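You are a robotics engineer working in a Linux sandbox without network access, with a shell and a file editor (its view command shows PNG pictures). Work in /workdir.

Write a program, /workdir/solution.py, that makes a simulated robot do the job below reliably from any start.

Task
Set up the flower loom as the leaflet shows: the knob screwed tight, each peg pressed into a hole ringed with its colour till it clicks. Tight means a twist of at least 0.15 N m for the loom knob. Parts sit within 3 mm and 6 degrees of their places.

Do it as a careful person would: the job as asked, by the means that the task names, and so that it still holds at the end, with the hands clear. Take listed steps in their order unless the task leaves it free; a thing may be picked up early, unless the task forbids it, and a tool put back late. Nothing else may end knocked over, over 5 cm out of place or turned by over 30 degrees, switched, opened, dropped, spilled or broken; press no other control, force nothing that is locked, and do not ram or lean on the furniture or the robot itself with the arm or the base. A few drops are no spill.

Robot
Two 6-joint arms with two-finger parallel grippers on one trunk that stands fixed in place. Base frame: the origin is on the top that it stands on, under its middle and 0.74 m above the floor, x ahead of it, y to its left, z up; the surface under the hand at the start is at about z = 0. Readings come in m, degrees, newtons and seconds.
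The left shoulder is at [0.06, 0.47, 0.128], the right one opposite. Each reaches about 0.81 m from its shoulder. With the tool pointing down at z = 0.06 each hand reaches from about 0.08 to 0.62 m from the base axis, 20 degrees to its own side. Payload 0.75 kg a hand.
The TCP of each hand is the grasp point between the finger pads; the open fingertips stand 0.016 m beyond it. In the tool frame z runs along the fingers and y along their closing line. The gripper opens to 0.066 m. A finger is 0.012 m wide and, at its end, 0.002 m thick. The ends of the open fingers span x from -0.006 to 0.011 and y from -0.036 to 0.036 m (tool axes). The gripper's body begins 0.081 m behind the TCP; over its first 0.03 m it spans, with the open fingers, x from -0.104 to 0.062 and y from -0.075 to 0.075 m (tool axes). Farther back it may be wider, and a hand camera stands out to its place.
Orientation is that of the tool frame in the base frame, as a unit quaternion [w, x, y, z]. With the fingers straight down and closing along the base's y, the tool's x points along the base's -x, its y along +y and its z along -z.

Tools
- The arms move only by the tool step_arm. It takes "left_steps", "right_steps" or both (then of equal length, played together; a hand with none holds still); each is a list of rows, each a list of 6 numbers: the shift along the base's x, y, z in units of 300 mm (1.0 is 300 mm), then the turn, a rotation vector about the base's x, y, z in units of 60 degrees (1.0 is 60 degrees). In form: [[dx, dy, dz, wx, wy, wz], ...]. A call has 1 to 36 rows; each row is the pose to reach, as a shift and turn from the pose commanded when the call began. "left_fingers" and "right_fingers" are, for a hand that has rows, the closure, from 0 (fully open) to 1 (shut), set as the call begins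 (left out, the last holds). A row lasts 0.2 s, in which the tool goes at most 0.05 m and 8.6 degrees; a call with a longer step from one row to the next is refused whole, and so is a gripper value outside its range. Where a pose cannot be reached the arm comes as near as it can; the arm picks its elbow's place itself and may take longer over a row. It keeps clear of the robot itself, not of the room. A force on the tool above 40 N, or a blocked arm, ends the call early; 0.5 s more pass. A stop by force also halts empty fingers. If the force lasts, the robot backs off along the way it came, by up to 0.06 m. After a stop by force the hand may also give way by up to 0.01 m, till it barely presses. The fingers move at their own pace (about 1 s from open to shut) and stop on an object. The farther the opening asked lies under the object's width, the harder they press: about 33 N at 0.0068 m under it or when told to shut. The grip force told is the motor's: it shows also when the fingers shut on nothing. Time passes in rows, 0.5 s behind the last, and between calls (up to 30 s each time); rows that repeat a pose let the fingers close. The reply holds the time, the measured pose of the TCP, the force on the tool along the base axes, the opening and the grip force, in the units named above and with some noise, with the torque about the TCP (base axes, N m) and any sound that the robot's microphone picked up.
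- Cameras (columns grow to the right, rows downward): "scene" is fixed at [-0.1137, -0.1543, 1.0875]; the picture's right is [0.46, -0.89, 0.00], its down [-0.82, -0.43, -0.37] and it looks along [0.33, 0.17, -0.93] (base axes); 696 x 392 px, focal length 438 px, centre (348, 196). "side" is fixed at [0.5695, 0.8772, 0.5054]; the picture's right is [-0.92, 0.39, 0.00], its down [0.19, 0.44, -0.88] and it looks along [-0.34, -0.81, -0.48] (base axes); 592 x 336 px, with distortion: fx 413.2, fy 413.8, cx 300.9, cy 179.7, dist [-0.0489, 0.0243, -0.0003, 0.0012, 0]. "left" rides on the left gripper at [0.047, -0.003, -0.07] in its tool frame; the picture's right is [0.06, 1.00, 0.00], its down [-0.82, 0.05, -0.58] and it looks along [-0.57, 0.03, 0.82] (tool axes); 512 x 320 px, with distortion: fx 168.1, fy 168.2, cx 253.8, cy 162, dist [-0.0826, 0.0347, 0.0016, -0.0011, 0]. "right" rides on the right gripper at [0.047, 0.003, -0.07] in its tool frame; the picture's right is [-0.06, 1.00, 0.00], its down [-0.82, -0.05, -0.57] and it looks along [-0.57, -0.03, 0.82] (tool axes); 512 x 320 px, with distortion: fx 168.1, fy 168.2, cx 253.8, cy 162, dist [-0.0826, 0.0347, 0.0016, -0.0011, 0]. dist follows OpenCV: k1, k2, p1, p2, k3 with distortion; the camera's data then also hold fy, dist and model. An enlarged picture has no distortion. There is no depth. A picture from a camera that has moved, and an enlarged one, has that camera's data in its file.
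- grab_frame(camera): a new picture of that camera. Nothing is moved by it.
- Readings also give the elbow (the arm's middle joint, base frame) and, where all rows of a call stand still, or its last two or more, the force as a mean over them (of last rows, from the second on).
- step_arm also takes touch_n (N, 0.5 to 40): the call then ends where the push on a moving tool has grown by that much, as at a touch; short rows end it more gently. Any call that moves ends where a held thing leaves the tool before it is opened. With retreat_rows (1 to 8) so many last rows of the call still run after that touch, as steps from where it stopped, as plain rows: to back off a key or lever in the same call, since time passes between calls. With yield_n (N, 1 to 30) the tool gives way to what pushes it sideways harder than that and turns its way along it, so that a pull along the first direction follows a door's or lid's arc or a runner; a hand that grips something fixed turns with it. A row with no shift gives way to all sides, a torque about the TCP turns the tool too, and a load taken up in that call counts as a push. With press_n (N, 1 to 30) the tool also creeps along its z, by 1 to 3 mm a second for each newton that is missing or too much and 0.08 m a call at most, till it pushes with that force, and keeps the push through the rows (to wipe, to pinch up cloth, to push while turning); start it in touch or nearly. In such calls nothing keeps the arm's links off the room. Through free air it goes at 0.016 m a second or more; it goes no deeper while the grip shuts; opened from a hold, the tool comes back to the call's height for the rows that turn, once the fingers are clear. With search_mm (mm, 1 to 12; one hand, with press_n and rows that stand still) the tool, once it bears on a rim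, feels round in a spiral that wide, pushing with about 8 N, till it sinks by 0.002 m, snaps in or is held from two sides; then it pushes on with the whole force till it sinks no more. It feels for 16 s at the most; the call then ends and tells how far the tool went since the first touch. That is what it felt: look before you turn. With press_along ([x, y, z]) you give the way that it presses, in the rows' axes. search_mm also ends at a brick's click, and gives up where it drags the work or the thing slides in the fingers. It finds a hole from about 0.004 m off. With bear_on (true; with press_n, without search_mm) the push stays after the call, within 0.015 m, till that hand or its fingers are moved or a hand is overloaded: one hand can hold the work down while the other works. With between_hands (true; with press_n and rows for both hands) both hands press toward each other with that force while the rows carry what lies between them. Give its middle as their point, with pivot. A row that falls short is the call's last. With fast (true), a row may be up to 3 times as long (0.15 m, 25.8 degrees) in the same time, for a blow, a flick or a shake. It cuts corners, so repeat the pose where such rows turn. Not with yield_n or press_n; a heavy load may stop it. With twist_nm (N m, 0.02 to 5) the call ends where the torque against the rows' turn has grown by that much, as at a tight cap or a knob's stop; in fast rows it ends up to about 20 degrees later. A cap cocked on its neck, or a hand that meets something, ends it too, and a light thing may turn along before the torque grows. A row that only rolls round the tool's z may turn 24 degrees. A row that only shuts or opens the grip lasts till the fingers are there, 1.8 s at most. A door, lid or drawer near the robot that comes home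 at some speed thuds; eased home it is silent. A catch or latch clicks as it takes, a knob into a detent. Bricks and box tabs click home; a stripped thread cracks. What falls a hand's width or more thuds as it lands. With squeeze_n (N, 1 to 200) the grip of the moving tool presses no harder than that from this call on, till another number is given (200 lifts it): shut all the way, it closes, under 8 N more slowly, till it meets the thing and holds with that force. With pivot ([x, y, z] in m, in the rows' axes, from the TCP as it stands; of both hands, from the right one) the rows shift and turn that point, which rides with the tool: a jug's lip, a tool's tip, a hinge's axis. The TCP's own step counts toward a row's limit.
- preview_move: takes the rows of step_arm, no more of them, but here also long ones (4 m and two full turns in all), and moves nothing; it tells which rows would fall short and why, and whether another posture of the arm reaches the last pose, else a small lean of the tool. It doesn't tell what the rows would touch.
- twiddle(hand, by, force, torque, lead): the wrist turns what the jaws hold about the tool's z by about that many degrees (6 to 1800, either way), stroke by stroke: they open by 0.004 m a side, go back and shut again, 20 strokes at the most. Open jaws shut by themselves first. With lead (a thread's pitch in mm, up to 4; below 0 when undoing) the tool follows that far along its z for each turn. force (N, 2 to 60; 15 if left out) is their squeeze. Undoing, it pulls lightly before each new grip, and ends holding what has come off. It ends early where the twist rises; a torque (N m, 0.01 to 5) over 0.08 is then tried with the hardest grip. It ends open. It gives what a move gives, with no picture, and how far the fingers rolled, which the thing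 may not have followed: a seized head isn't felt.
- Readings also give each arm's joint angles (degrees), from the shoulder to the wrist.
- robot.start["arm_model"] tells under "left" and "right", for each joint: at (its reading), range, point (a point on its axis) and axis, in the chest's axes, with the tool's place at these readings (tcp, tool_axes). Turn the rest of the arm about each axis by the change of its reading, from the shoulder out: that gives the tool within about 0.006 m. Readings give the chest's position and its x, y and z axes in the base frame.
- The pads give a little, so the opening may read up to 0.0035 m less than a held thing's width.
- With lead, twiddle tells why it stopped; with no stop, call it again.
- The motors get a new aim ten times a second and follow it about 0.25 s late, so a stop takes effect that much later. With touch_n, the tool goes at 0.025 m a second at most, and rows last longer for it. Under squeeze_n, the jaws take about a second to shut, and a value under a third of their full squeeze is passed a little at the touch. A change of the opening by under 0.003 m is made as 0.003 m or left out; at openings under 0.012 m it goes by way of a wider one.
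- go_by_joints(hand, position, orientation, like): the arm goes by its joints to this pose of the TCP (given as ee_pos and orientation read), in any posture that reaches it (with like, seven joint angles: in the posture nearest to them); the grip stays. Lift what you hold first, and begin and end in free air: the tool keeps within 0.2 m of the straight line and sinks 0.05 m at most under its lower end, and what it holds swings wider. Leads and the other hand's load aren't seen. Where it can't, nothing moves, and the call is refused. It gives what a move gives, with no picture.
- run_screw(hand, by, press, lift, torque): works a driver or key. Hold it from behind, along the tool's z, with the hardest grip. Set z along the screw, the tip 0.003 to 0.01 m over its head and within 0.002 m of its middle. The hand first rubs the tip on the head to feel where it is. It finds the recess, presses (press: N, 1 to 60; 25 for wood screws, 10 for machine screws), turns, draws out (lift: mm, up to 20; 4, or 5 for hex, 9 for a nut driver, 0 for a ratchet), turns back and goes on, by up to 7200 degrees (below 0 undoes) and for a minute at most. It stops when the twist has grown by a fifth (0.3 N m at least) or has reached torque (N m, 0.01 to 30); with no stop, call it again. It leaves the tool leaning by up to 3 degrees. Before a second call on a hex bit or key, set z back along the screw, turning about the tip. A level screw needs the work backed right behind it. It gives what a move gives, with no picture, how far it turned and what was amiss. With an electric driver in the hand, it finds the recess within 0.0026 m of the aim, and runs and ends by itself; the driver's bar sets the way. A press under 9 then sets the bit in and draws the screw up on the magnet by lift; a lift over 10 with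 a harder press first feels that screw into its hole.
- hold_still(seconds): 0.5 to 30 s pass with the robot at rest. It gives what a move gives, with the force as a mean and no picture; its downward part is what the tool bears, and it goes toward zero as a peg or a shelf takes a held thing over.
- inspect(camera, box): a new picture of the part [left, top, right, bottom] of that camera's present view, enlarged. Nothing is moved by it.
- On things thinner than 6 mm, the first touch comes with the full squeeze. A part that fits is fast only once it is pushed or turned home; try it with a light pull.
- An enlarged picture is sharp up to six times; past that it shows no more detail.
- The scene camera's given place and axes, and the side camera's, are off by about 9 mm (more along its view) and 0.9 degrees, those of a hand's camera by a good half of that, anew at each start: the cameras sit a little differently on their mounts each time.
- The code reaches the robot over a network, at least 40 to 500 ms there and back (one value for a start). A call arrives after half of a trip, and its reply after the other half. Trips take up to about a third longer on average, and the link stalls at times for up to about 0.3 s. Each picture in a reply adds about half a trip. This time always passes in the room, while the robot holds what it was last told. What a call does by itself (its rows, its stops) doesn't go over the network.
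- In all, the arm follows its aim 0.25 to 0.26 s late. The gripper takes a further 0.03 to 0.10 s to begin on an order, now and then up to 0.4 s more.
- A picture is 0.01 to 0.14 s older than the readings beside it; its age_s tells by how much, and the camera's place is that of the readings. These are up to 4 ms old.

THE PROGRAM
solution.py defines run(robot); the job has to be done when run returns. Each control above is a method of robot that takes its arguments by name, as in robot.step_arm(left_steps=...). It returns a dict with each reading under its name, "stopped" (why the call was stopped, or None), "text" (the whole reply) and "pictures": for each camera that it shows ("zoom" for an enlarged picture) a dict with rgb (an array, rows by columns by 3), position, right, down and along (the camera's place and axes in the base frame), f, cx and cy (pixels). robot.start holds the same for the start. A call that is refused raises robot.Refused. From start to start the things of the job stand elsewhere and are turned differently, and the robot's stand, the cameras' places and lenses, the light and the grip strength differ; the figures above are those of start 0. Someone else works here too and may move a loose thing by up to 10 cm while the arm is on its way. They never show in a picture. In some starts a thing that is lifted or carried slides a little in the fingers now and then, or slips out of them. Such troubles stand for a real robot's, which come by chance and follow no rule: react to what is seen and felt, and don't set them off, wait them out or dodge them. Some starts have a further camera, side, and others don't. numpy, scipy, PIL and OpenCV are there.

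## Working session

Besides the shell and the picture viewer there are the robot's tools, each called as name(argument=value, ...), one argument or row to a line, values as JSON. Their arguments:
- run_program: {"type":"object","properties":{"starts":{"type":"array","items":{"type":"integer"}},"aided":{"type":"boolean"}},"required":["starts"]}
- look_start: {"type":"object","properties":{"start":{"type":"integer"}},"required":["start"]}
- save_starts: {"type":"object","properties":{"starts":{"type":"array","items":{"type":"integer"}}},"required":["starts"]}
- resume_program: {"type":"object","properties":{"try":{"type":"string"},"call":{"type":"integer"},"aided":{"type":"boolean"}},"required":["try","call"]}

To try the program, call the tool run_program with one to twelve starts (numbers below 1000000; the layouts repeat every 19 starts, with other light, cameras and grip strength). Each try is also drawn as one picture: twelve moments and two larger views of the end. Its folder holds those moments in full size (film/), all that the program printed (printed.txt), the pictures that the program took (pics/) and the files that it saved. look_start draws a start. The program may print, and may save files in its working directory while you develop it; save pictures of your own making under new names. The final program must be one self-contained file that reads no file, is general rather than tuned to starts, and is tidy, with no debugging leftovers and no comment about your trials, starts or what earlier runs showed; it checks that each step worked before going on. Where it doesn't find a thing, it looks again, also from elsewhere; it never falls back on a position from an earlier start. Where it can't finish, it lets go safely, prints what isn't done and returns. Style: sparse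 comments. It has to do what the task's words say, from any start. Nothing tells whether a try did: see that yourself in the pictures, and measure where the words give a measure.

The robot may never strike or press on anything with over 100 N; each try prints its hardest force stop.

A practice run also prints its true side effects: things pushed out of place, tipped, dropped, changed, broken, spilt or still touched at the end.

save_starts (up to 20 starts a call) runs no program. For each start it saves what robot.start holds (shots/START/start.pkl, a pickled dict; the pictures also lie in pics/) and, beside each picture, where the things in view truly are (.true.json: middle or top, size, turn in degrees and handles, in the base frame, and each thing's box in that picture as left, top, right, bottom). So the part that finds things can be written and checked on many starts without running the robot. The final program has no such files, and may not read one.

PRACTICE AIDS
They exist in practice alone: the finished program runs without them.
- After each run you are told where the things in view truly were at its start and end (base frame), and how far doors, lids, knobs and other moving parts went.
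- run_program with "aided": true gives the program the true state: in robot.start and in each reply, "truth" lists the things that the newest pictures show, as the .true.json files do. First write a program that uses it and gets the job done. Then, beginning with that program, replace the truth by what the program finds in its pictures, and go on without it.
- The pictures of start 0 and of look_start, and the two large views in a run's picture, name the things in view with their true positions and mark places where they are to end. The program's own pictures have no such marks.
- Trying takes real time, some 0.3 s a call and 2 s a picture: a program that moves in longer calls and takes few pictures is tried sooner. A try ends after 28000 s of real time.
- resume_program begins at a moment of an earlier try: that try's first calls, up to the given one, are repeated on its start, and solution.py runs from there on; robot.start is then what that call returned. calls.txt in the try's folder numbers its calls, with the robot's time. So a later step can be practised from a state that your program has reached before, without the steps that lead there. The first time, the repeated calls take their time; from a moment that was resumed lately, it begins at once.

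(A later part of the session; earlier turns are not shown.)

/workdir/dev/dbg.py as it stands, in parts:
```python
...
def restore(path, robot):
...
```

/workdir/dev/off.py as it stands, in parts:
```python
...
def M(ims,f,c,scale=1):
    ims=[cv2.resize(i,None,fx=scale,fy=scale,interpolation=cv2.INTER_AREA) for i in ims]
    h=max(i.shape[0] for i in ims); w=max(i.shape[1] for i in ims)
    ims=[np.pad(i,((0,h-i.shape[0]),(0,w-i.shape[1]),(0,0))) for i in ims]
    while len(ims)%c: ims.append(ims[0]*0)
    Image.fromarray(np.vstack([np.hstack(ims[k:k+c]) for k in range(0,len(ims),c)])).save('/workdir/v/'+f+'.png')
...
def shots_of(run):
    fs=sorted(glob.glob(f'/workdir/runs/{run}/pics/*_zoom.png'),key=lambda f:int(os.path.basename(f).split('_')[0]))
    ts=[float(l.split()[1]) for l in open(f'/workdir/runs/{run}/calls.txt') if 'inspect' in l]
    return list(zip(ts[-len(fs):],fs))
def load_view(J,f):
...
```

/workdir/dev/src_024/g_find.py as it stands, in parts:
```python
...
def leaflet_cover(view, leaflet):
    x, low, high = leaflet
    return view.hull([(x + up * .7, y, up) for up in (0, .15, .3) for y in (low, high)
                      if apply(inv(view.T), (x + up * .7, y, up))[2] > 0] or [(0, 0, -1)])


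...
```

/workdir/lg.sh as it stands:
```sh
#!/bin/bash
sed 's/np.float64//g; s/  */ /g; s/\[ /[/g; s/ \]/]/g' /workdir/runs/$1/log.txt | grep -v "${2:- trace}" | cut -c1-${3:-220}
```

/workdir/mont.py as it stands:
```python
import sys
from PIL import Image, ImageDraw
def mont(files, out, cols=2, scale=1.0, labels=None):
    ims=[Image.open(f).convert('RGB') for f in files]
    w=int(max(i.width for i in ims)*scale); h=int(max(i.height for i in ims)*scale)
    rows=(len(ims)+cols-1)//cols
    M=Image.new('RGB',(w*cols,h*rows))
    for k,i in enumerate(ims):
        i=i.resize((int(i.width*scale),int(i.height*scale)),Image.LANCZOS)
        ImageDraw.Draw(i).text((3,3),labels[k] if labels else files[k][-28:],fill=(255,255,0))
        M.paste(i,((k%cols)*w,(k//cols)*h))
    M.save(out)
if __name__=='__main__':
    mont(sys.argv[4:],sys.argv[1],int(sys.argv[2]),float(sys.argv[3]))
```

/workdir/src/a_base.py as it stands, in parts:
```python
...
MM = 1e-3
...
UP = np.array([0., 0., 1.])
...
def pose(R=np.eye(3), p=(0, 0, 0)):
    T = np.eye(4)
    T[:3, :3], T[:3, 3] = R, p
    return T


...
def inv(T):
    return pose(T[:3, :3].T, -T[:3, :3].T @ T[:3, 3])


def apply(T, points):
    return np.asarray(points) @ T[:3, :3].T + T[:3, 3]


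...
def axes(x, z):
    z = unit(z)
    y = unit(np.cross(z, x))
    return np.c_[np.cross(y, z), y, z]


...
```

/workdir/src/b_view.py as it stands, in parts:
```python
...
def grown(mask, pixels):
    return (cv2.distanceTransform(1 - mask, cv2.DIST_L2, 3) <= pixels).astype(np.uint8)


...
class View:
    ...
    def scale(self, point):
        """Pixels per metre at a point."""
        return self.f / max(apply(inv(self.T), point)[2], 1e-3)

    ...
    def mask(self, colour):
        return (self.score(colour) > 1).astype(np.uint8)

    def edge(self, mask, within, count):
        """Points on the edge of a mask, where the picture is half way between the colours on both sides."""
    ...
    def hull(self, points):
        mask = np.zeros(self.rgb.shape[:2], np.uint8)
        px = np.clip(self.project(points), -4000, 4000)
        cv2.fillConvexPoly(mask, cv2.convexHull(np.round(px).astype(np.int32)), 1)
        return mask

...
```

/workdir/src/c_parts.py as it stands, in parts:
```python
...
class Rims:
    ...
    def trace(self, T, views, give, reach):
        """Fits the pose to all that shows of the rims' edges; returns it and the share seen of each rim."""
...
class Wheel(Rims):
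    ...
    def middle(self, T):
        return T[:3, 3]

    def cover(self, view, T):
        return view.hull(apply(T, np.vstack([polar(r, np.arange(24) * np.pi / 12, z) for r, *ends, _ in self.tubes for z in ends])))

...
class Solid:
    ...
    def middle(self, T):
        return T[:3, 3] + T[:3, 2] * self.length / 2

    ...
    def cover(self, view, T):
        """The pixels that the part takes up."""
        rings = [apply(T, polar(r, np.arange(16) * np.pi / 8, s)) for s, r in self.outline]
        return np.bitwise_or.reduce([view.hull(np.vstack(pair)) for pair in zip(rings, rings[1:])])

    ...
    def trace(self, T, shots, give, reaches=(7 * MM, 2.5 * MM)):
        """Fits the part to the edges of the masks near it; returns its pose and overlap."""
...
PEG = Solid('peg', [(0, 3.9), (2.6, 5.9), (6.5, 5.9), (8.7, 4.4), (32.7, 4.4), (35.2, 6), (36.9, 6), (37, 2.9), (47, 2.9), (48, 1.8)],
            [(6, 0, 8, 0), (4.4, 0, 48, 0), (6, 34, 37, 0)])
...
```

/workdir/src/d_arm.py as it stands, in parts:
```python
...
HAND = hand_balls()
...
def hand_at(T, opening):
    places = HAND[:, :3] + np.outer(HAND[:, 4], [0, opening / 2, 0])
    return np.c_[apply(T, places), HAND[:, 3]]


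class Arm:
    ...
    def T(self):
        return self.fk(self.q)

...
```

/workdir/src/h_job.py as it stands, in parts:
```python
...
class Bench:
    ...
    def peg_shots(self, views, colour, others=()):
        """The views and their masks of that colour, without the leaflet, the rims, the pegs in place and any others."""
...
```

```bash
cd /workdir && cat src/k_run.py; cat dev/dbg.py; cat dev/off.py; cat dev/t33.py; cat dev/ed.py; cat pic.py
```

```text
# ---------------------------------------------------------------- the job

class Job(Pegger):
    def missing(self):
        count = lambda colour: sum(peg.colour == colour for peg in [*self.pegs, *self.seated.values()])
        return self.knob is None or any(count(colour) < 4 for colour in COLOURS)

    def look_round(self):
        """Takes stock of the table; looks from more places while something is missing."""
        before, spread = self.pegs, .025 * self.calibrated
        views = [] if self.calibrated else self.prepare()
        self.calibrated = True
        for places in SURVEYS:
            if not views or places is not SURVEYS[0]:
                views += [view for arm in self.arms for view in self.survey(arm, places, spread=spread)]
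            try:
                self.take_stock(views)
                if self.mounted:
                    arm = self.by_reach(self.base[:3, 3])[0]
                    self.study_loom(arm)
                    if self.missing():
                        self.study_pegs(arm, self.base[:3, 3] + UP * WHEEL_TOP, .13)
            except Lost:
                if places is SURVEYS[-1]:
                    raise
                continue
            if not self.missing():
                break
        for peg in self.pegs:
            peg.inherit(before)
        note('stock', [sum(p.colour == c for p in self.pegs) for c in COLOURS], self.knob and self.knob.middle * 1e3)
        self.unsure = False

    def check_pegs(self):
        views = self.study_loom(self.by_reach(self.base[:3, 3])[0])
        for hole in list(self.seated):
            self.check_peg(hole, views)
        self.checked = True

    def steps(self, presses=3):
        """What is still to do, in the leaflet's order; a peg that does not click is pressed so many times."""
        steps = [(f'put on the {wheel.name}', self.mount_wheel, wheel) for wheel in (RING, DISC) if self.wheels.get(wheel) not in self.mounted]
        steps += [('put on the knob', self.set_knob)] * (self.knob not in self.mounted)
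        steps += [('screw the knob tight', self.tighten_knob)] * (not self.tight)
        for colour in COLOURS:
            own = [(hole, peg) for hole, peg in self.seated.items() if peg.colour == colour]
            steps += [(f'make {colour} peg {k + 1} click', self.press_home, hole)
                      for k, (hole, peg) in enumerate(own) if not peg.clicked and peg.presses < presses]
            steps += [(f'press in {colour} peg {k + 1}', self.fit_peg, colour) for k in range(len(own), 4)]
        return steps + [('check the pegs', self.check_pegs)] * (not self.checked)

    def put_back(self, arm):
        if arm.held.part is PEG:
            return self.lay_down(arm)
        T = arm.held.T @ inv(arm.grip)
        self.move(arm, shifted(T, UP * .05), speed=.1)
        arm.glide(shifted(T, UP * .015))
        arm.line(T, .03)
        self.release(arm, 44 * MM)

    def set_down_here(self, arm):
        """Lowers the hand till it meets something, and lets go."""
        T = arm.T
        while arm.T[2, 3] < T[2, 3] + 7 * MM and T[2, 3] > .02 and arm.straight(shifted(T, -UP * 8 * MM)):
            T = shifted(T, -UP * 8 * MM)
            arm.line(T, .04)
        self.release(arm, min(arm.width + 14 * MM, OPEN))

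    def regrip(self, arm):
        arm.fingers(0)
        self.check_hold(arm)

    def withdraw(self, arm):
        if arm.gripping and not arm.held:
            arm.fingers(min(arm.width + 12 * MM, OPEN), squeeze_n=200)
        ways = [shifted(arm.T, UP * .04), backed(arm.T, .04)]
        for T in ways if arm.held else ways[::-1]:
            if not arm.parked and arm.straight(T):
                return arm.line(T, .06)

    def attempt(self, name, action, *what):
        try:
            action(*what)
            return True
        except Exception as trouble:
            print(f'Could not {name} this time: {trouble}.')
            explain(trouble)
            self.unsure |= isinstance(trouble, Lost)
            return False

    def clear_hands(self):
        """Puts down what the hands hold, and takes them out of the way."""
        for action in (self.regrip, self.withdraw, self.put_back, self.set_down_here, self.park):
            for arm in sorted(self.arms, key=lambda arm: bool(arm.held)):
                if arm.held or action in (self.withdraw, self.park):
                    self.attempt(f'clear the {arm.name} hand', action, arm)

    def work(self):
        attempts = Counter()
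        while self.steps():
            step = ('look round', self.look_round) if self.unsure else self.steps()[0]
            name = self.steps()[0][0]
            attempts[name] += 2 if self.unsure else 1
            if attempts[name] > 16:
                break
            note('STEP', step[0])
            if self.attempt(*step):
                checkpoint(self, step[0])
            else:
                self.unsure |= attempts[name] % 5 == 0
                self.clear_hands()
        self.clear_hands()


def run(robot):
    job = Job(robot)
    job.work()
    undone = [name for name, *_ in job.steps(presses=np.inf)]
    print('Not done: ' + '; '.join(undone) + '.' if undone else 'The loom is set up.')
import pickle, time, os, json
from PIL import Image
np.set_printoptions(suppress=True, linewidth=200, precision=1)
_LOG = None
def log(*a):
    global _LOG
    if _LOG is None: _LOG = open('log.txt', 'w')
    print(*a, file=_LOG, flush=True)
def dump(name, obj):
    pickle.dump(obj, open(name + '.pkl', 'wb'))
def vdump(v):
    return dict(rgb=v.rgb, f=v.f, cx=v.centre[0], cy=v.centre[1], T=v.T, q=v.q, arm=v.arm.name if v.arm else None, hidden=v.hidden)
_R = None
def note(*a):
    log('%6.1f' % (_R.t if _R else 0), *[np.round(x, 2) if isinstance(x, (float, np.floating)) else x for x in a])
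class Tap:
    def __init__(s, robot):
        global _R
        s.r, s.t, s.n, s.start, s.Refused = robot, 0, 0, robot.start, robot.Refused; _R = s
    def __getattr__(s, k):
        def f(**kw):
            out = getattr(s.r, k)(**kw); s.n += 1; s.t = out.get('t', s.t)
            if out.get('stopped'): note('STOPPED', k, out['stopped'])
            return out
        return f
_CL = ('Arm', 'View', 'Thing', 'Bench', 'Fitter', 'Pegger', 'Job')
def _blank(c): return object.__new__(c)
def save(J, name):
    r = J.robot
    for o in [J] + J.arms: o.robot = None
    class P(pickle.Pickler):
        def persistent_id(s, o):
            if isinstance(o, (Wheel, Solid)): return 'part:' + o.name
            if isinstance(o, type) and o.__name__ in _CL: return 'class:' + o.__name__
            if o is _blank: return 'class:_blank'
        def reducer_override(s, o):
            if type(o).__name__ in _CL:
                d = dict(o.__dict__)
                if '_scores' in d: d['_scores'] = None
                return _blank, (type(o),), d
            return NotImplemented
    with open(name + '.pkl', 'wb') as f: P(f).dump(J)
    for o in [J] + J.arms: o.robot = r
    note('saved', name, 'call', r.n if r else None)
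def restore(path, robot):
    G = globals()
    class U(pickle.Unpickler):
        def persistent_load(s, k):
            t, n = k.split(':')
            return G[n.upper()] if t == 'part' else G.get('Job', G['Pegger']) if n in ('Bench', 'Fitter', 'Pegger') else G[n]
    J = U(open(path, 'rb')).load()
    for o in [J] + J.arms: o.robot = robot
    J.__dict__ = {**dict(scene_camera=np.array([-.1137,-.1543,1.0875]), chance=np.random.default_rng(0)), **J.__dict__}
    for a in J.arms: a.__dict__.setdefault('gripping', False)
    for t in J.things():
        t.__dict__ = {**dict(visits=0, tried=[], presses=0, clicked=t in J.seated.values()), **t.__dict__}
    return J

import traceback
def explain(e):
    note('FAILED', repr(e))
    if not isinstance(e, Failed): log(traceback.format_exc())
    _F.append(e)
    if STOP_AT_FAILURE or len(_F) >= MAX_FAILURES: raise SystemExit
def checkpoint(J, name):
    J.sightings = J.tips = None
    name = name + ('_%d' % _R.t if name == 'look round' or name in [n for n, *_ in J.steps()] else '')
    save(J, name.replace('press in ', '').replace(' peg ', '').replace('put on the ', '').replace(' ', '_'))
    if name == LAST: raise SystemExit
STOP_AT_FAILURE, LAST, MAX_FAILURES, _F = False, None, 8, []
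_run = globals().get('run')
def run(robot):
    try: _run(Tap(robot))
    except SystemExit: pass
    import resource; u = resource.getrusage(resource.RUSAGE_SELF); note('END cpu', u.ru_utime, 'MB', u.ru_maxrss // 1024)
def resumed(path, last=None, stop=False):
    def run(robot):
        global LAST, STOP_AT_FAILURE
        LAST, STOP_AT_FAILURE = last, stop
        try: restore('/workdir/runs/' + path + '.pkl', Tap(robot)).work()
        except SystemExit: pass
    return run
import sys,glob,pickle,types
src=''.join(open(f).read() for f in sorted(glob.glob('/workdir/src/*.py')))
exec(compile(src,'/workdir/solution.py','exec'),globals())
from PIL import Image
exec(open('/workdir/dev/dbg.py').read(),globals())
def note(*a): print(*[np.round(x,2) if isinstance(x,(float,np.floating)) else x for x in a])
np.set_printoptions(suppress=True,linewidth=200,precision=2)
def arms_of(start):
    r=types.SimpleNamespace(start=start); return {h:Arm(r,h) for h in('left','right')}
def vload(d,A=None):
    a=A[d['arm']] if A and d['arm'] else None
    return View(d,d['T'],a,d['q'])
def M(ims,f,c,scale=1):
    ims=[cv2.resize(i,None,fx=scale,fy=scale,interpolation=cv2.INTER_AREA) for i in ims]
    h=max(i.shape[0] for i in ims); w=max(i.shape[1] for i in ims)
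    ims=[np.pad(i,((0,h-i.shape[0]),(0,w-i.shape[1]),(0,0))) for i in ims]
    while len(ims)%c: ims.append(ims[0]*0)
    Image.fromarray(np.vstack([np.hstack(ims[k:k+c]) for k in range(0,len(ims),c)])).save('/workdir/v/'+f+'.png')
import json,os
def shots_of(run):
    fs=sorted(glob.glob(f'/workdir/runs/{run}/pics/*_zoom.png'),key=lambda f:int(os.path.basename(f).split('_')[0]))
    ts=[float(l.split()[1]) for l in open(f'/workdir/runs/{run}/calls.txt') if 'inspect' in l]
    return list(zip(ts[-len(fs):],fs))
def load_view(J,f):
    d=json.load(open(f[:-4]+'.json')); d['rgb']=np.array(Image.open(f).convert('RGB'))
    C=camera_pose(d); best=None
    arm=[a for a in J.arms if a.name==d.get('camera',d.get('of',''))]
    for a in arm or J.arms:
        T=C@inv(a.given_mount); q=a.ik(T,0)
        if q is None: continue
        for _ in range(3): q=a.polished(q,T)
        c=a.side*T[1,3]
        if best is None or c>best[0]: best=(c,a,q)
    _,a,q=best
    v=View(d,a.fk(q+a.offset)@a.mount,a,q); v.balance(a.tint); return v
def times(run,pat):
    return [float(l.split()[0]) for l in open(f'/workdir/runs/{run}/log.txt') if pat in l]
def draw(im,v,pts,c,closed=True):
    cv2.polylines(im,[np.round(v.project(pts)*8).astype(np.int32)],closed,c,1,cv2.LINE_AA,3)
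from off import *
from scipy.optimize import minimize
import time
def knob_edges(T, view):
    """Pixels just inside and outside the knob's two rims, where these show."""
    around = polar(1, np.arange(40) * np.pi / 20)
    eye = apply(inv(T), view.T[:3, 3])
    rims = []
    for s, r, out in ((0, 12.5 * MM, -1), (KNOB.length, 12.9 * MM, 1)):
        shown = (around @ eye > r) | (out * (eye[2] - s) > 0)
        rims.append((around * r + UP * s)[shown])
    return rims
def fit_knob(T, views, give, blurs=(1 * MM, .35 * MM)):
    around = polar(1, np.arange(40) * np.pi / 20)
    points = np.vstack([around * 12.5 * MM, around * 12.9 * MM + UP * KNOB.length])
    tangents = np.tile(np.cross(UP, around), (2, 1)) * MM
    weights = np.repeat([1, .5], 40)
    middle, give = KNOB.middle(T), np.array(give)
    def posed(x):
        R = T[:3, :3] @ rot([x[3], x[4], 0])
        return pose(R, middle + T[:3, :3] @ x[:3] - R[:, 2] * KNOB.length / 2)
    def sharpness(x):
        P, total = posed(x * scales), 0
        for view, gx, gy in slopes:
            eye = apply(inv(P), view.T[:3, 3])
            shown = (np.tile(around, (2, 1)) @ eye > 13 * MM) | np.repeat([eye[2] < 0, eye[2] > KNOB.length], 40)
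            px = view.project(apply(P, points))
            along = view.project(apply(P, points + tangents)) - px
            along /= dist(along, 0)[:, None] + 1e-9
            at = px[None].astype(np.float32)
            across = cv2.remap(gx, at, None, cv2.INTER_CUBIC)[0] * along[:, 1:] - cv2.remap(gy, at, None, cv2.INTER_CUBIC)[0] * along[:, :1]
            total += (shown * weights) @ np.log1p(dist(across, 0) / .06) / (shown @ weights)
        return total / len(slopes)
    scales = np.repeat([MM, .08], [3, 2])
    x = np.zeros(5)
    for blur in blurs:
        slopes = []
        for view in views:
            sigma = blur * view.scale(middle)
            smooth = np.log(cv2.GaussianBlur(view.rgb.astype(np.float32), (0, 0), sigma) + 8)
            slopes.append((view, *(cv2.Sobel(smooth, cv2.CV_32F, *d) * np.float32(sigma / 3.2) * (1 - view.hidden[..., None]) for d in ((1, 0), (0, 1)))))
        x = minimize(lambda x: .02 * dist(x * scales / give, 0) ** 2 - sharpness(x), x, method='Nelder-Mead',
                     options=dict(initial_simplex=x + np.vstack([np.zeros(5), np.eye(5)]) * blur / MM * 1.5, xatol=.05, fatol=1e-3)).x
    return posed(x * scales), sharpness(x)
if __name__=='__main__':
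  data=pickle.load(open('knobs.pkl','rb')); ims=[]
  for run,(T0,ds) in data.items():
    vs=[vload(d) for d in ds]
    for v,d in zip(vs,ds): v.hidden=d['hidden']; v.balance(d['tint'])
    T,ov=KNOB.trace(T0,[(v,knob_mask(v,KNOB.middle(T0))) for v in vs[:3]],(.02,.02,.01,.5,.5),(12*MM,5*MM,2*MM))
    t=time.time()
    F=[fit_knob(P,vs[:3],(.01,.01,.01,.7,.7)) for P in (T,KNOB.at(KNOB.middle(T),-UP))]
    print(run,KNOB.middle(T)*1e3,T[:3,2]*100,round(ov,2),*[f'| {KNOB.middle(P)*1e3} {P[:2,2]*100} {s:.2f}' for P,s in F],round(time.time()-t,1))
    T=max(F,key=lambda f:f[1])[0]
    for v in vs:
        im=v.rgb.copy(); x,y=v.project(KNOB.middle(T)).astype(int)
        for p in v.project(apply(T,np.vstack([polar(12.5*MM,np.arange(12)*np.pi/6),polar(12.9*MM,np.arange(12)*np.pi/6,.02)]))).astype(int): cv2.circle(im,tuple(p),1,(255,0,0),-1)
        im=np.ascontiguousarray(np.pad(im,((200,200),(200,200),(0,0)))[y+110:y+290,x+110:x+290]); cv2.putText(im,run,(5,12),0,.4,(255,255,0)); ims.append(im)
  M(ims,'a',8)
def edit(p, *pairs):
    p='/workdir/src/'+p; s=open(p).read()
    for a,b in pairs:
        assert s.count(a)==1, (p,a,s.count(a))
        s=s.replace(a,b)
    open(p,'w').write(s)
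def between(p, start, end, new):
    p='/workdir/src/'+p; s=open(p).read()
    assert s.count(start)==1, (p,start,s.count(start))
    a=s.index(start); b=s.index(end,a+1) if end else len(s)
    open(p,'w').write(s[:a]+new+s[b:])
import sys,glob,re,subprocess
# pic.py RUN t0 t1 [cols scale]: montage of the pictures taken between two robot times
run,t0,t1=sys.argv[1],float(sys.argv[2]),float(sys.argv[3])
import json,os
fs=sorted(glob.glob(f'runs/{run}/pics/*_zoom.png'),key=lambda f:int(os.path.basename(f).split('_')[0]))
ts=[float(l.split()[1]) for l in open(f'runs/{run}/calls.txt') if 'inspect' in l]
if len(ts)!=len(fs): print('counts',len(ts),len(fs))
ts=ts[-len(fs):]
sel=[(t,f) for t,f in zip(ts,fs) if t0<=t<=t1]
print([(t,os.path.basename(f)[:-9]) for t,f in sel])
subprocess.run(['python3','mont.py','v/a.png',sys.argv[4] if len(sys.argv)>4 else '3',sys.argv[5] if len(sys.argv)>5 else '1']+[f for _,f in sel])
```

```bash
cd /workdir && ./lg.sh 038_start4 | awk '$1>1440 && $1<1990' | cut -c1-200
```

```text
1440.9 peg in hand right [23.5 -0.3 10.3] [-100. 1.5 0.] -> [23.2 0.5 12.4] [-99.9 -0.2 -4.4] across 0.64
1446.8 taker sees [-4.9 -0.5 -2.4] [-0.1 0.6 100.]
1449.2 taker sees [0.1 0.2 -0.3] [-0.3 0.3 100.]
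1454.2 take peg [-0.4 -0.3 0.] width 10.6 [-3. 0.2 0.3]
1457.3 peg in hand left [6. -0.1 7.2] [26.3 0.3 96.5] -> [4.4 0.1 9.2] [28.8 0.5 95.8] across 0.27
1461.1 follow [-0.2 1. 2.6 0.2 0.2 1.7]
1463.2 follow [-0.1 0.5 0.1 0. 0. 0.]
1463.2 peg in hand left [5.1 0.1 7.5] [28.8 0.5 95.8] -> [3.6 0.2 10.7] [30.6 -0.1 95.2] across 0.35
1469.8 feel [0.4 -1.1 8.3] [1.5 -0.7 5.7] 
1472.2 press 2 [-0.2 -0.2 -0.9] [-0.4 1.4 5.] 10.6 
1472.2 at 4.36
1474.8 press 4 [-0.7 0.8 -1.8] [3.3 -5.4 7.8] 10.6 heard: snap
1474.8 seated ring 2 True True
1478.9 saved teal4 call 818
1478.9 STEP press in yellow peg 1
1486.9 pegs yellow [308.4 -372.4 13.4] [-89.8 -44.1 0.5] before 1
1486.9 plan yellow shaft 18.0 2.35 [4.6 33. 40. -1.1 40.] tool z [8.7 -18.9 -97.8]
1495.1 hover [-0.4 -0.4 0.] [-89.7 -44.2 -2.7]
1501.9 take peg [0.6 -0.7 -0.6] width 7.6 [0.4 -0.3 0.1]
1514.7 peg in hand right [23. -0. 11.8] [-100. 0.1 0.5] -> [23.2 0.5 12.3] [-100. 0.2 0.] across 0.61
1517.8 FAILED Failed('a yellow peg is not where it should be')
1544.5 STEP press in yellow peg 1
1550.2 pegs yellow [303.6 214. 11.7] [-21. -97.8 -1.1] yellow [355.1 215.1 11.7] [33.8 -94.1 -0.2] before 2
1550.2 plan yellow shaft 24.0 4.0 [7.6 31.1 23.5 1.5 40.] tool z [0.2 1.1 -100.]
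1554.5 hover [-0. -0.3 0.1] [-21.1 -97.7 -3.1]
1561.1 take peg [-0.2 0.2 -0.9] width 7.6 [-0.7 -0.1 -0.6]
1570.2 peg in hand left [24.2 0.1 11.1] [-100. -0.3 0.] -> [24.1 0.1 10.4] [-100. 0.1 1.5] across 0.31
1574.7 taker sees [-2.8 -1.2 4.7] [-4.8 -1.9 99.9]
1577.2 taker sees [-2.1 -0.1 2.8] [2.4 -0.3 100.]
1582.3 take peg [0.3 -1.9 0.3] width 10.6 [-0.7 -0.8 0.3]
1585.7 peg in hand right [3.7 -0.1 7.2] [26. 0.6 96.6] -> [5.9 0.5 3.8] [22.5 1.5 97.4] across 0.35
1589.0 follow [0.3 -0.8 -2.6 -0.2 -0.2 -1.7]
1591.3 follow [-0. 0.1 0.4 0.1 -0. -0.]
1591.3 peg in hand right [4.8 0.3 6.4] [22.5 1.5 97.4] -> [5.9 0.6 4.] [22.3 1. 97.5] across 0.34
1600.1 feel [1. -0.6 9.4] [-0.3 -1.8 7.9] 
1602.4 press 2 [1.2 0.4 3.] [-0.4 -0.8 8.] 10.4 
1602.4 at 9.42
1604.8 press 4 [1. 0.6 2.9] [3.4 7.7 14.3] 10.4 
1604.8 at 9.33
1604.8 seated ring 7 False False
1607.4 follow [-0.2 0.2 -0.1 0. -0. 0.]
1607.4 peg in hand right [5.2 0.5 5.7] [22.3 1. 97.5] -> [4.9 0.3 4.9] [25.9 0.1 96.6] across 0.67
1613.6 feel [0.1 0.4 8.] [0.7 2. 5.6] 
1615.9 press 2 [0.3 0.3 -0.5] [0.6 0.3 4.3] 10.4 
1615.9 at 4.5
1618.5 press 4 [-0.3 -1.3 -0.3] [1.5 1.3 7.3] 10.4 
1618.5 at 1.18
1620.9 press 7 [-0.4 -1.6 -0.8] [0.4 0.7 11.1] 10.4 heard: snap
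1620.9 seated ring 7 True True
1625.0 saved yellow1 call 893
1625.0 STEP press in yellow peg 2
1632.8 pegs yellow [355.1 215.4 11.9] [33.8 -94.1 -0.7] before 1
1632.8 plan yellow shaft 24.0 4.0 [7.6 40. 40. 1.8 40.] tool z [-0.2 0.6 -100.]
1636.6 hover [0.1 -0.4 -0.] [33.7 -94.1 -2.]
1645.7 take peg [-0.2 0.3 -0.8] width 7.6 [-0.2 3.6 -0.8]
1653.6 peg in hand left [23.7 0. 11.2] [-100. -0.2 0.4] -> [24.3 0.2 9.8] [-100. -0.4 2.6] across 0.15
1656.4 taker sees [-4.3 -1.4 5.2] [-4.3 -2.1 99.9]
1658.9 taker sees [0. 0. -0.2] [0.2 0.3 100.]
1667.4 take peg [-2.4 1.4 -1.2] width 10.6 [-2.6 0.2 -0.9]
1670.5 peg in hand right [5.5 0.1 8.4] [26.6 -0.5 96.4] -> [6. 0.5 7.2] [25.4 0.3 96.7] across 0.39
1674.3 follow [0.2 -0.9 -0.3 0.1 0.1 0.]
1676.6 follow [-0. -0. -0.2 -0.1 -0. -0.]
1676.6 peg in hand right [5.6 0.5 8.] [25.4 0.3 96.7] -> [6.3 0.6 6.7] [24.6 -0.4 96.9] across 0.08
1682.8 feel [-0.2 -0.2 8.8] [-0.3 0. 6.1] 
1685.2 press 2 [0.3 0.3 -0.5] [2.7 3.6 7.5] 10.6 
1685.2 at 5.27
1687.9 press 4 [0.5 0.2 1.7] [1.6 4.4 11.6] 10.6 
1687.9 at 3.96
1690.5 press 7 [-0.8 -0.9 -1.1] [-1.4 -3.1 11.4] 10.6 heard: snap
1690.5 seated ring 1 True True
1694.6 saved yellow2 call 935
1694.6 STEP press in yellow peg 3
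1700.8 pegs yellow [186.5 -102.1 4.] [30.5 95.2 -1.6] before 1
1700.8 plan yellow shaft 24.0 4.0 [7.6 21.8 40. -0.6 40.] tool z [-0.5 -1.5 -100.]
1705.4 hover [-0.2 -0.3 -0.1] [30.8 95.1 -2.6]
1711.9 take peg [-0.6 -0.4 0.] width 7.6 [-0.5 -7.8 -0.4]
1720.2 peg in hand right [24.1 -0.3 10.8] [-100. 1.4 0.3] -> [23.9 0.5 10.9] [-100. 0.2 0.5] across 0.51
1726.1 FAILED Failed('a yellow peg is not where it should be')
1752.5 STEP press in yellow peg 3
1759.1 pegs yellow [179.6 -119.5 5.1] [32. 94.8 -0.4] before 1
1759.1 plan yellow shaft 24.0 4.0 [7.6 31.3 40. 0.6 40.] tool z [-0.1 -0.4 -100.]
1762.3 hover [0.4 -0.2 -0.5] [32.4 94.5 -2.9]
1769.1 take peg [-0.2 0.4 0.2] width 7.6 [-0.5 0.7 0.4]
1777.5 peg in hand right [24. -0. 10.1] [-100. 0.2 -0.] -> [24.3 0.5 10.9] [-100. 0.1 -0.6] across 0.82
1782.0 taker sees [19.4 -2.7 -29.4] [1.8 -4.6 99.9]
1784.2 taker sees [-0.7 -0. 1.7] [-0.6 0.4 100.]
1792.9 take peg [-1.4 -1.1 0.3] width 0.0 [-2.1 -1.2 0.6]
1792.9 FAILED Failed('the fingers missed the peg')
1820.4 STEP press in yellow peg 3
1826.9 pegs yellow [179.4 -120. 4.8] [32.3 94.6 -0.4] before 1
1826.9 plan yellow shaft 24.0 4.0 [7.6 30.9 40. 0.2 40.] tool z [-0.1 -0.4 -100.]
1830.4 hover [0.1 -0.2 -0.3] [32.6 94.5 -2.1]
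1837.1 take peg [0.4 0.1 -1.] width 7.6 [0.4 0.5 -0.7]
1845.5 peg in hand right [23.1 0. 11.2] [-100. -0.1 0.] -> [23.5 0.5 11.9] [-100. 0.2 -0.1] across 0.87
1850.1 FAILED Failed('a yellow peg is not where it should be')
1876.8 STEP press in yellow peg 3
1883.3 pegs yellow [180.4 -98.3 4.1] [31. 95.1 -0.9] before 1
1883.3 plan yellow shaft 24.0 4.0 [7.6 24.2 40. -0.4 40.] tool z [-0.3 -0.9 -100.]
1887.2 hover [-0. 0. -0.1] [31.2 95. -2.3]
1896.4 take peg [0.7 0.4 -0.6] width 7.6 [0.7 -3.6 0.1]
1904.7 peg in hand right [22.8 -0.1 10.4] [-100. 0.4 0.2] -> [22.9 0.5 11.4] [-100. 0. -1.6] across 0.67
1909.1 FAILED Failed('a yellow peg is not where it should be')
1935.5 STEP press in yellow peg 3
1942.0 pegs yellow [181.3 -99.1 4.8] [30.4 95.3 -0.7] before 1
1942.0 plan yellow shaft 24.0 4.0 [7.6 24.4 40. 0.2 40.] tool z [-0.2 -0.7 -100.]
1945.9 hover [-0.3 -0.2 -0.5] [30.8 95.1 -2.4]
1952.4 take peg [-1.5 0.3 -0.2] width 7.8 [-1.5 -3.9 0.3]
1960.8 peg in hand right [25. -0.3 10.2] [-100. 1.7 0.2] -> [24.8 0.4 11.2] [-100. 0.6 -0.7] across 0.55
1965.3 taker sees [14.3 -1.7 -23.2] [7.7 -8.1 99.4]
1967.6 taker sees [-0.8 1.9 0.3] [2.9 -5.6 99.8]
1972.7 take peg [0.8 1.5 0.7] width 0.0 [0.6 1.3 1.1]
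1972.7 FAILED Failed('the fingers missed the peg')
```

```bash
cd /workdir && python3 pic.py 038_start4 1719 1790 3 1
```

```text
[(1720.3, '1008'), (1726.1, '1011'), (1756.1, '1024'), (1759.1, '1026'), (1762.4, '1028'), (1777.6, '1035'), (1782.0, '1037'), (1784.2, '1039')]
```

View /workdir/v/a.png

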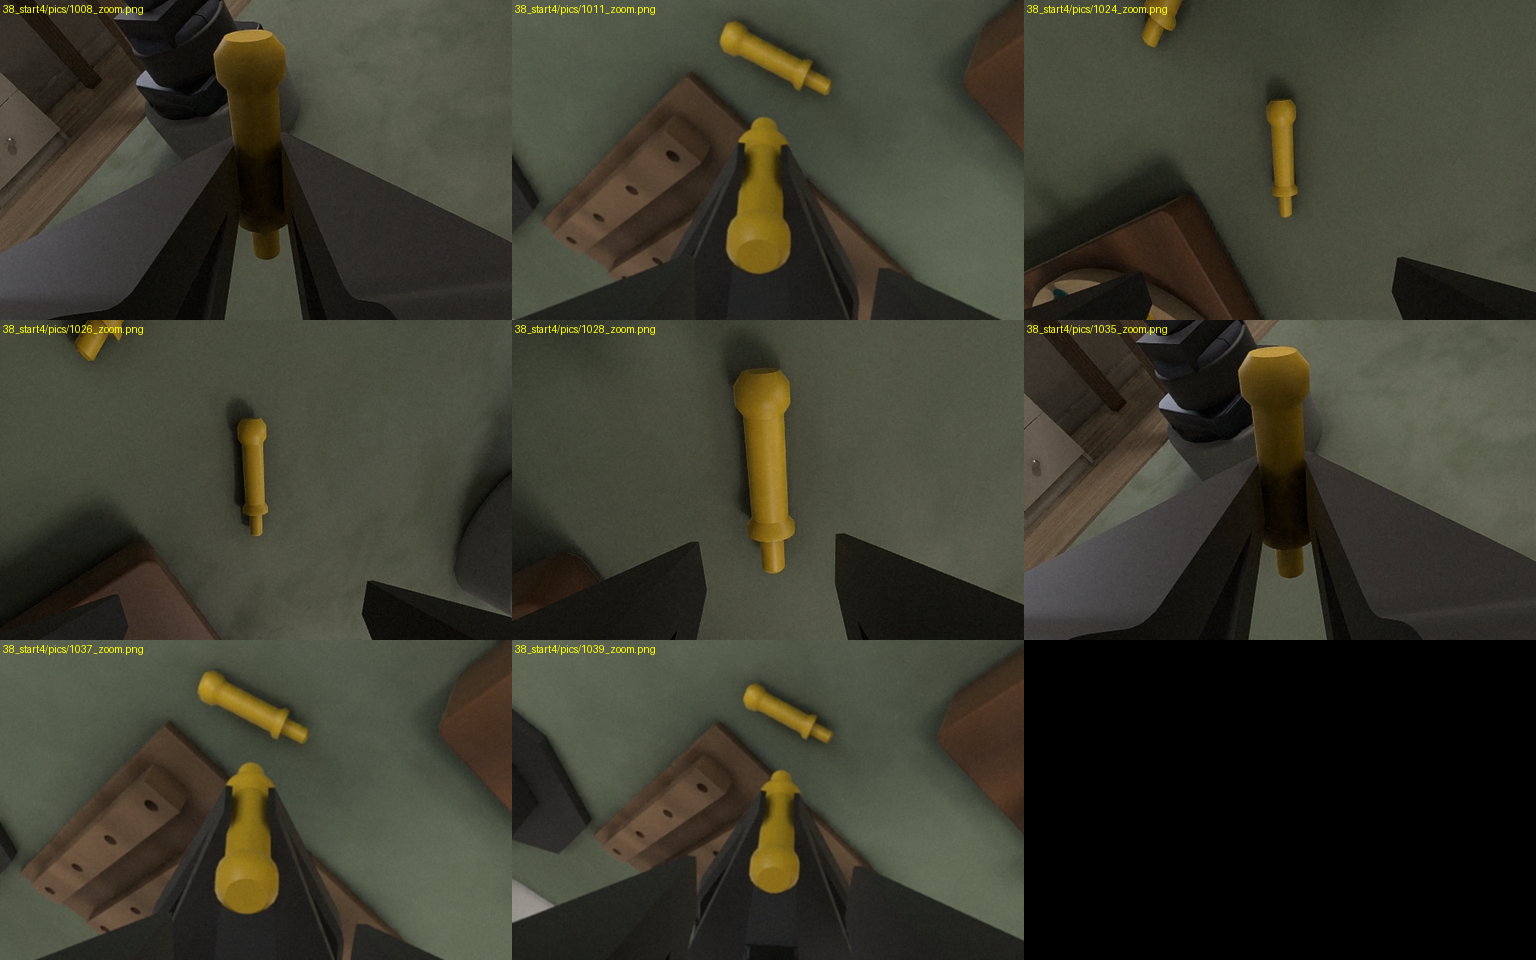

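```bash
cd /workdir/dev && cat > t35.py <<'E'
from off import *
run='038_start4'
J=restore(f'/workdir/runs/{run}/yellow2.pkl',None)
print(J.leaflet,[ (p.colour,p.middle) for p in J.pegs])
ims=[]
for t,f in shots_of(run):
    if any(abs(t-x)<.3 for x in (1726.1,1782.0,1517.8)):
        v=load_view(J,f); print(v.arm.name,v.T[:3,3],v.T[:3,2])
        (w,m),=J.peg_shots([v],'yellow',[])
        ims+=[v.rgb,np.dstack([v.mask('yellow')*255,m*255,leaflet_cover(v,J.leaflet)*255]).astype(np.uint8)]
M(ims,'a',2)
E
python3 t35.py
```

```text
(np.float64(0.49600000000000055), np.float64(-0.2559999999999997), np.float64(0.1640000000000007)) [('yellow', array([ 0.2 , -0.19,  0.01])), ('yellow', array([ 0.18, -0.1 ,  0.01]))]
left [0.14 0.   0.22] [ 0.49 -0.78 -0.38]
right [ 0.14 -0.    0.21] [ 0.4  -0.83 -0.39]
left [0.14 0.   0.22] [ 0.48 -0.78 -0.39]
```

View /workdir/v/a.png

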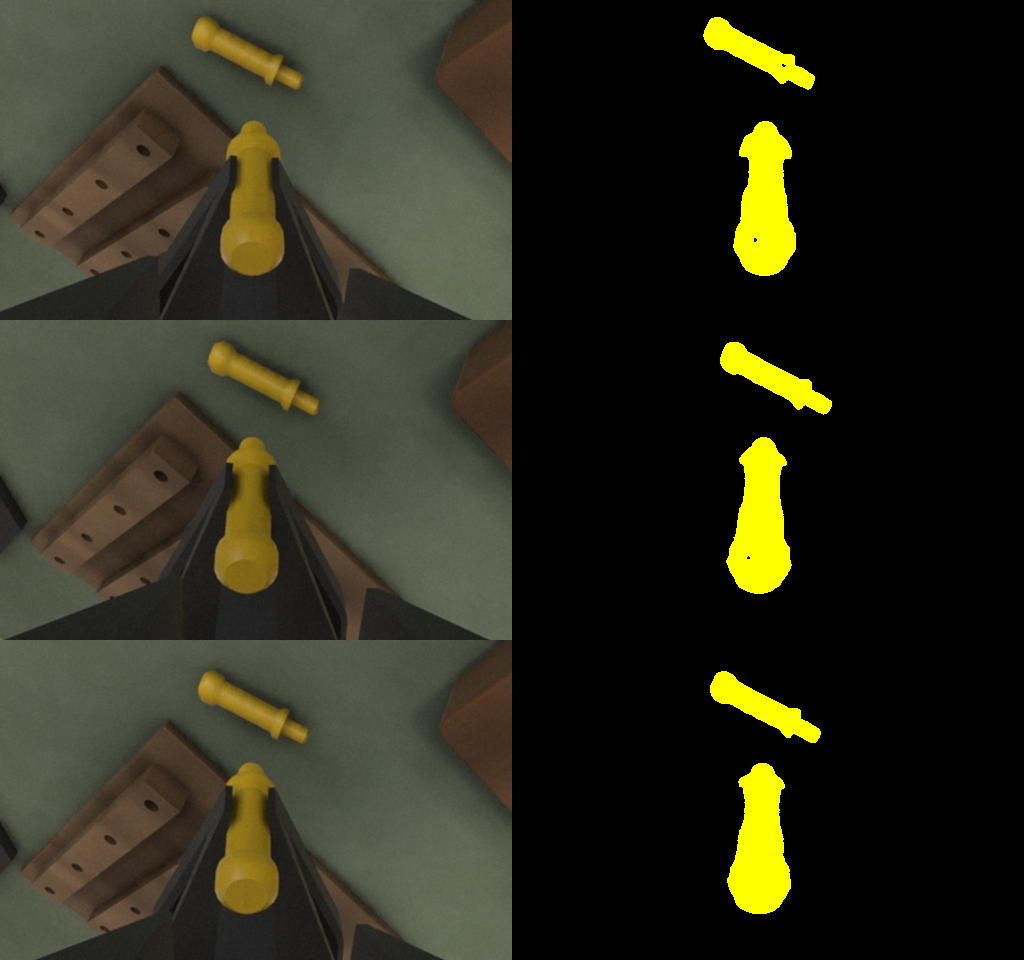

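```bash
cd /workdir/dev && cat > t35.py <<'E'
from off import *
run='038_start4'
J=restore(f'/workdir/runs/{run}/yellow2.pkl',None)
S=shots_of(run)
get=lambda x:[f for t,f in S if abs(t-x)<.3][0]
def lv(f,a):
    J2=copy.copy(J); J2.arms=[a]; return load_view(J2,f)
L,R=J.arms
ims=[]
peg=J.pegs[1]
for tg,tt in ((1720.3,1726.1),(1777.6,1782.0)):
    g=lv(get(tg),R); v=lv(get(tt),L)
    GT=g.T@inv(R.mount)
    grip=pose(axes(UP,[-1,0,0]),np.array([28.4,.5,10.9])*MM)
    P=GT@grip
    fingers = hand_at(v.T@inv(L.mount), 26*MM)[:, :3]
    for side in (1, -1):
        v.hidden |= v.hull(fingers[(HAND[:, 4] == side) & (HAND[:, 2] > -45 * MM)])
        v.hidden |= v.hull(hand_at(GT, 7.6*MM)[(HAND[:, 4] == side) & (HAND[:, 2] > -.03), :3])
    shots=J.peg_shots([v],'yellow',[J.pegs[0]])
    T=P
    im=v.rgb.copy(); im[shots[0][0].hidden>0]//=2
    for reach,c in (((),(255,255,255)),((12*MM,),(255,0,0)),((12*MM,5*MM,2*MM),(0,255,255))):
        T,ov=PEG.trace(P,shots,(.008,.008,.008,.04,.04),reach)
        print(apply(inv(P),T[:3,3])*1e3,ov)
        cs,_=cv2.findContours(PEG.cover(v,T),cv2.RETR_EXTERNAL,cv2.CHAIN_APPROX_NONE); cv2.drawContours(im,cs,-1,c,1)
    w,m=shots[0]
    for p in w.edge(m,grown(PEG.cover(w,P),12*MM*w.scale(PEG.middle(P))),160): cv2.circle(im,tuple(p.astype(int)),1,(0,255,0),-1)
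    ims.append(im)
M(ims,'a',2,1.5)
E
python3 t35.py
```

```text
[0. 0. 0.] 0.7217957603195791
[ 20.46  -3.16 -31.08] 0.5310899334363324
[ 26.72  -3.59 -38.71] 0.47920072816223647
[0. 0. 0.] 0.6998434935637621
[ 15.34  -2.86 -25.21] 0.5844385071489339
[ 24.47  -4.29 -37.29] 0.5166596316842771
```

View /workdir/v/a.png

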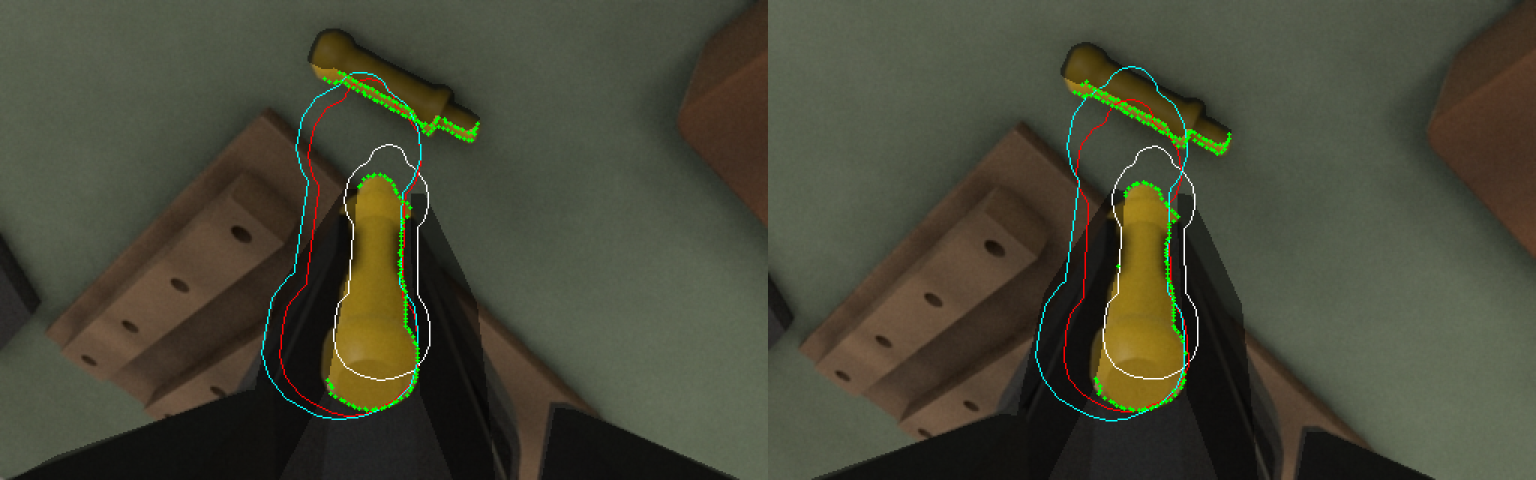

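```bash
cd /workdir && ./lg.sh 038_start1 | awk '($1>950 && $1<1190) || ($1>1690 && $1<1930)' | cut -c1-200 | grep -v "  at \| at \| press \| follow"; python3 pic.py 038_start1 1700 1925 4 .75
```

```text
 951.2 feel [0.1 -0.3 7.7] [-0.9 -2.6 5.3] 
 956.7 seated disc 7 True True
 961.6 saved red1 call 452
 971.3 pegs red [104.7 317.6 6.9] [74.1 67.1 2.1] before 1
 971.3 plan red shaft 18.0 2.33 [4.6 40. 40. -1.2 10.5] tool z [7.2 33.6 -93.9]
 977.6 hover [-0.2 0.6 -0.6] [74.3 66.9 -0.7]
 987.3 take blocked [-0.1 -0.2 -4.7]
 987.3 FAILED Failed('the fingers did not get to the peg')
1006.1 pegs red [318.7 -176.6 9.5] [63.4 74.8 -19.8] before 1
1006.1 plan red shaft 24.0 4.0 [7.6 36.2 34.9 -0.3 40.] tool z [-12.8 -15.1 -98.]
1009.7 hover [0.4 -0.2 -0.2] [63.3 74.3 -21.9]
1020.7 take peg [0.2 -0.4 -4.] width 7.7 [0.3 -0.5 -4.4]
1028.8 peg in hand right [23.2 0. 14.9] [-100. -0.2 0.1] -> [22.7 0.2 16.8] [-100. -0.1 -2.8] across 0.47
1033.8 taker sees [2.5 2.5 1.2] [-2.1 1.6 100.]
1036.8 taker sees [-1. -0. 1.3] [1. 0. 100.]
1043.3 take peg [-0.9 0.1 0.1] width 10.7 [-1.3 -0.3 0.5]
1047.0 peg in hand left [4.3 0. 7.] [26.2 -0.2 96.5] -> [3.9 0.3 7.1] [26.4 -0.9 96.4] across 0.32
1053.6 peg in hand left [4. 0.2 6.9] [26.4 -0.9 96.4] -> [3.7 0.1 7.4] [26.6 -0.4 96.4] across 0.15
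1058.1 feel [-0. -0.4 7.6] [-0.6 0.4 5.2] 
1063.6 seated disc 3 True True
1068.8 saved red2 call 503
1078.6 pegs red [192.2 -289.7 5.4] [25.9 96.6 1.4] teal [140.8 -259.3 7.1] [69. 72.4 -1.3] before 2
1078.6 plan red shaft 24.0 4.0 [7.6 5.8 28.5 0.8 40.] tool z [0.4 1.3 -100.]
1082.5 hover [0.2 0.5 -0.1] [26.1 96.5 0.4]
1113.5 pegs red [104.7 317.5 7.2] [74. 67.2 2.9] before 1
1113.5 plan red shaft 18.0 1.25 [4.6 35.6 14.8 -1.1 10.6] tool z [-44.7 14.5 -88.3]
1121.0 hover [-0.7 0.8 -1.1] [75.1 66. 2.3]
1130.7 STOPPED step_arm stopped in row 7 (left hand): the force on the tool changed by as much as was asked; the commanded pose now lies on the row's line, as far along as the tool got
1130.7 FAILED Stopped("the left arm was stopped: stopped in row 7 (left hand): the force on the tool changed by as much as was asked; the commanded pose now lies on the row's line, as far along as the
1144.2 pegs red [188.3 -288.3 5.7] [24.4 97. 1.] teal [140.7 -259.1 7.1] [68.9 72.4 -1.] before 2
1144.2 plan red shaft 18.0 2.05 [4.6 5.8 19.6 -0. 40.] tool z [-12. -47.7 -87.1]
1149.0 hover [-0.2 -0.6 0.] [24.4 97. 1.3]
1163.4 take peg [-0.4 -0.1 -3.3] width 10.6 [-0.6 -0.2 -3.8]
1172.6 peg in hand right [22.9 -0. 26.2] [-87.1 0.2 -49.1] -> [22.6 -0.7 26.5] [-86.6 2. -50.] across 0.22
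1177.7 taker sees [0. 1.5 2.2] [0.9 2.9 100.]
1180.8 taker sees [-0.2 0.1 0.4] [0.4 0.2 100.]
1186.8 take peg [0. 0.3 -0.5] width 10.7 [-0.8 0.4 -0.4]
1699.5 take peg [0.3 0.3 0.3] width 7.7 [0.7 1.2 0.4]
1706.2 peg in hand right [22.8 0.1 10.1] [-100. -0.4 -0.] -> [23.3 0.2 11.3] [-100. -0.2 -1.7] across 0.88
1713.0 FAILED Failed('a yellow peg is not where it should be')
1749.4 pegs yellow [292.9 433.3 9.3] [-22.1 94.5 -24.2] before 1
1749.4 plan yellow shaft 24.0 4.0 [7.6 20.9 40. -0.2 33.4] tool z [5.5 -23.5 -97.]
1756.3 hover [-0.8 0.4 0.1] [-22.5 93.9 -25.8]
1766.1 take peg [-0.1 -0.1 -1.2] width 7.7 [1.2 -1. -0.5]
1772.4 peg in hand left [22.3 -0.1 11.] [-100. 0.6 -0.1] -> [22.3 0.2 10.9] [-100. 0. 1.] across 0.22
1777.6 taker sees [0.3 0.5 -4.1] [-2.7 0.8 100.]
1780.5 taker sees [1.9 0.3 -2.2] [-1.9 -0.1 100.]
1787.6 take peg [0.7 -0.1 0.4] width 10.7 [0.5 -0.7 0.]
1791.2 peg in hand right [2.5 -0. 7.5] [25.9 0.2 96.6] -> [2.7 0.2 6.9] [25.3 0.7 96.7] across 0.17
1797.8 peg in hand right [2.5 0.1 7.3] [25.3 0.7 96.7] -> [3.4 0.3 6.2] [23.9 0.1 97.1] across 0.17
1808.7 feel [0.8 -0. 7.7] [1.3 3.3 4.9] 
1814.2 seated ring 7 True True
1819.3 saved yellow1 call 864
1825.6 pegs yellow [179.6 -117.9 8.1] [31.5 94.9 0.7] before 1
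1825.6 plan yellow shaft 24.0 4.0 [7.6 23. 40. 3.5 40.] tool z [0.2 0.7 -100.]
1830.1 hover [0.2 -0.1 -0.1] [31.9 94.8 -0.9]
1841.1 take peg [-0.4 0.1 -0.6] width 7.8 [-0.2 7.3 -0.3]
1850.0 peg in hand right [23.8 0.2 10.8] [-100. -1.2 -0.3] -> [24.5 0.1 11.8] [-100. 0.3 -2.3] across 0.92
1856.7 FAILED Failed('a yellow peg is not where it should be')
1894.1 pegs yellow [180. -98.5 8.5] [30.2 95.3 0.7] before 1
1894.1 plan yellow shaft 24.0 4.0 [7.6 17.3 40. 4. 40.] tool z [0.2 0.7 -100.]
1898.0 hover [0.2 -0.1 -0.2] [30.2 95.3 -1.2]
1905.8 take peg [-1.4 0.5 -0.4] width 7.7 [-1.3 1.7 -0.3]
1914.9 peg in hand right [24.8 0.1 10.7] [-100. -0.3 0.2] -> [24.9 0. 11.8] [-100. 0.6 -2.2] across 0.49
1920.0 FAILED Failed('a yellow peg is not where it should be')
[(1706.6, '874'), (1713.3, '876'), (1746.1, '889'), (1749.8, '891'), (1756.7, '893'), (1772.7, '901'), (1777.9, '904'), (1780.8, '906'), (1791.5, '913'), (1795.2, '915'), (1798.1, '917'), (1822.3, '930'), (1826.0, '932'), (1830.4, '934'), (1850.4, '943'), (1857.0, '945'), (1890.8, '959'), (1894.5, '961'), (1898.3, '963'), (1915.2, '970'), (1920.4, '972')]
```

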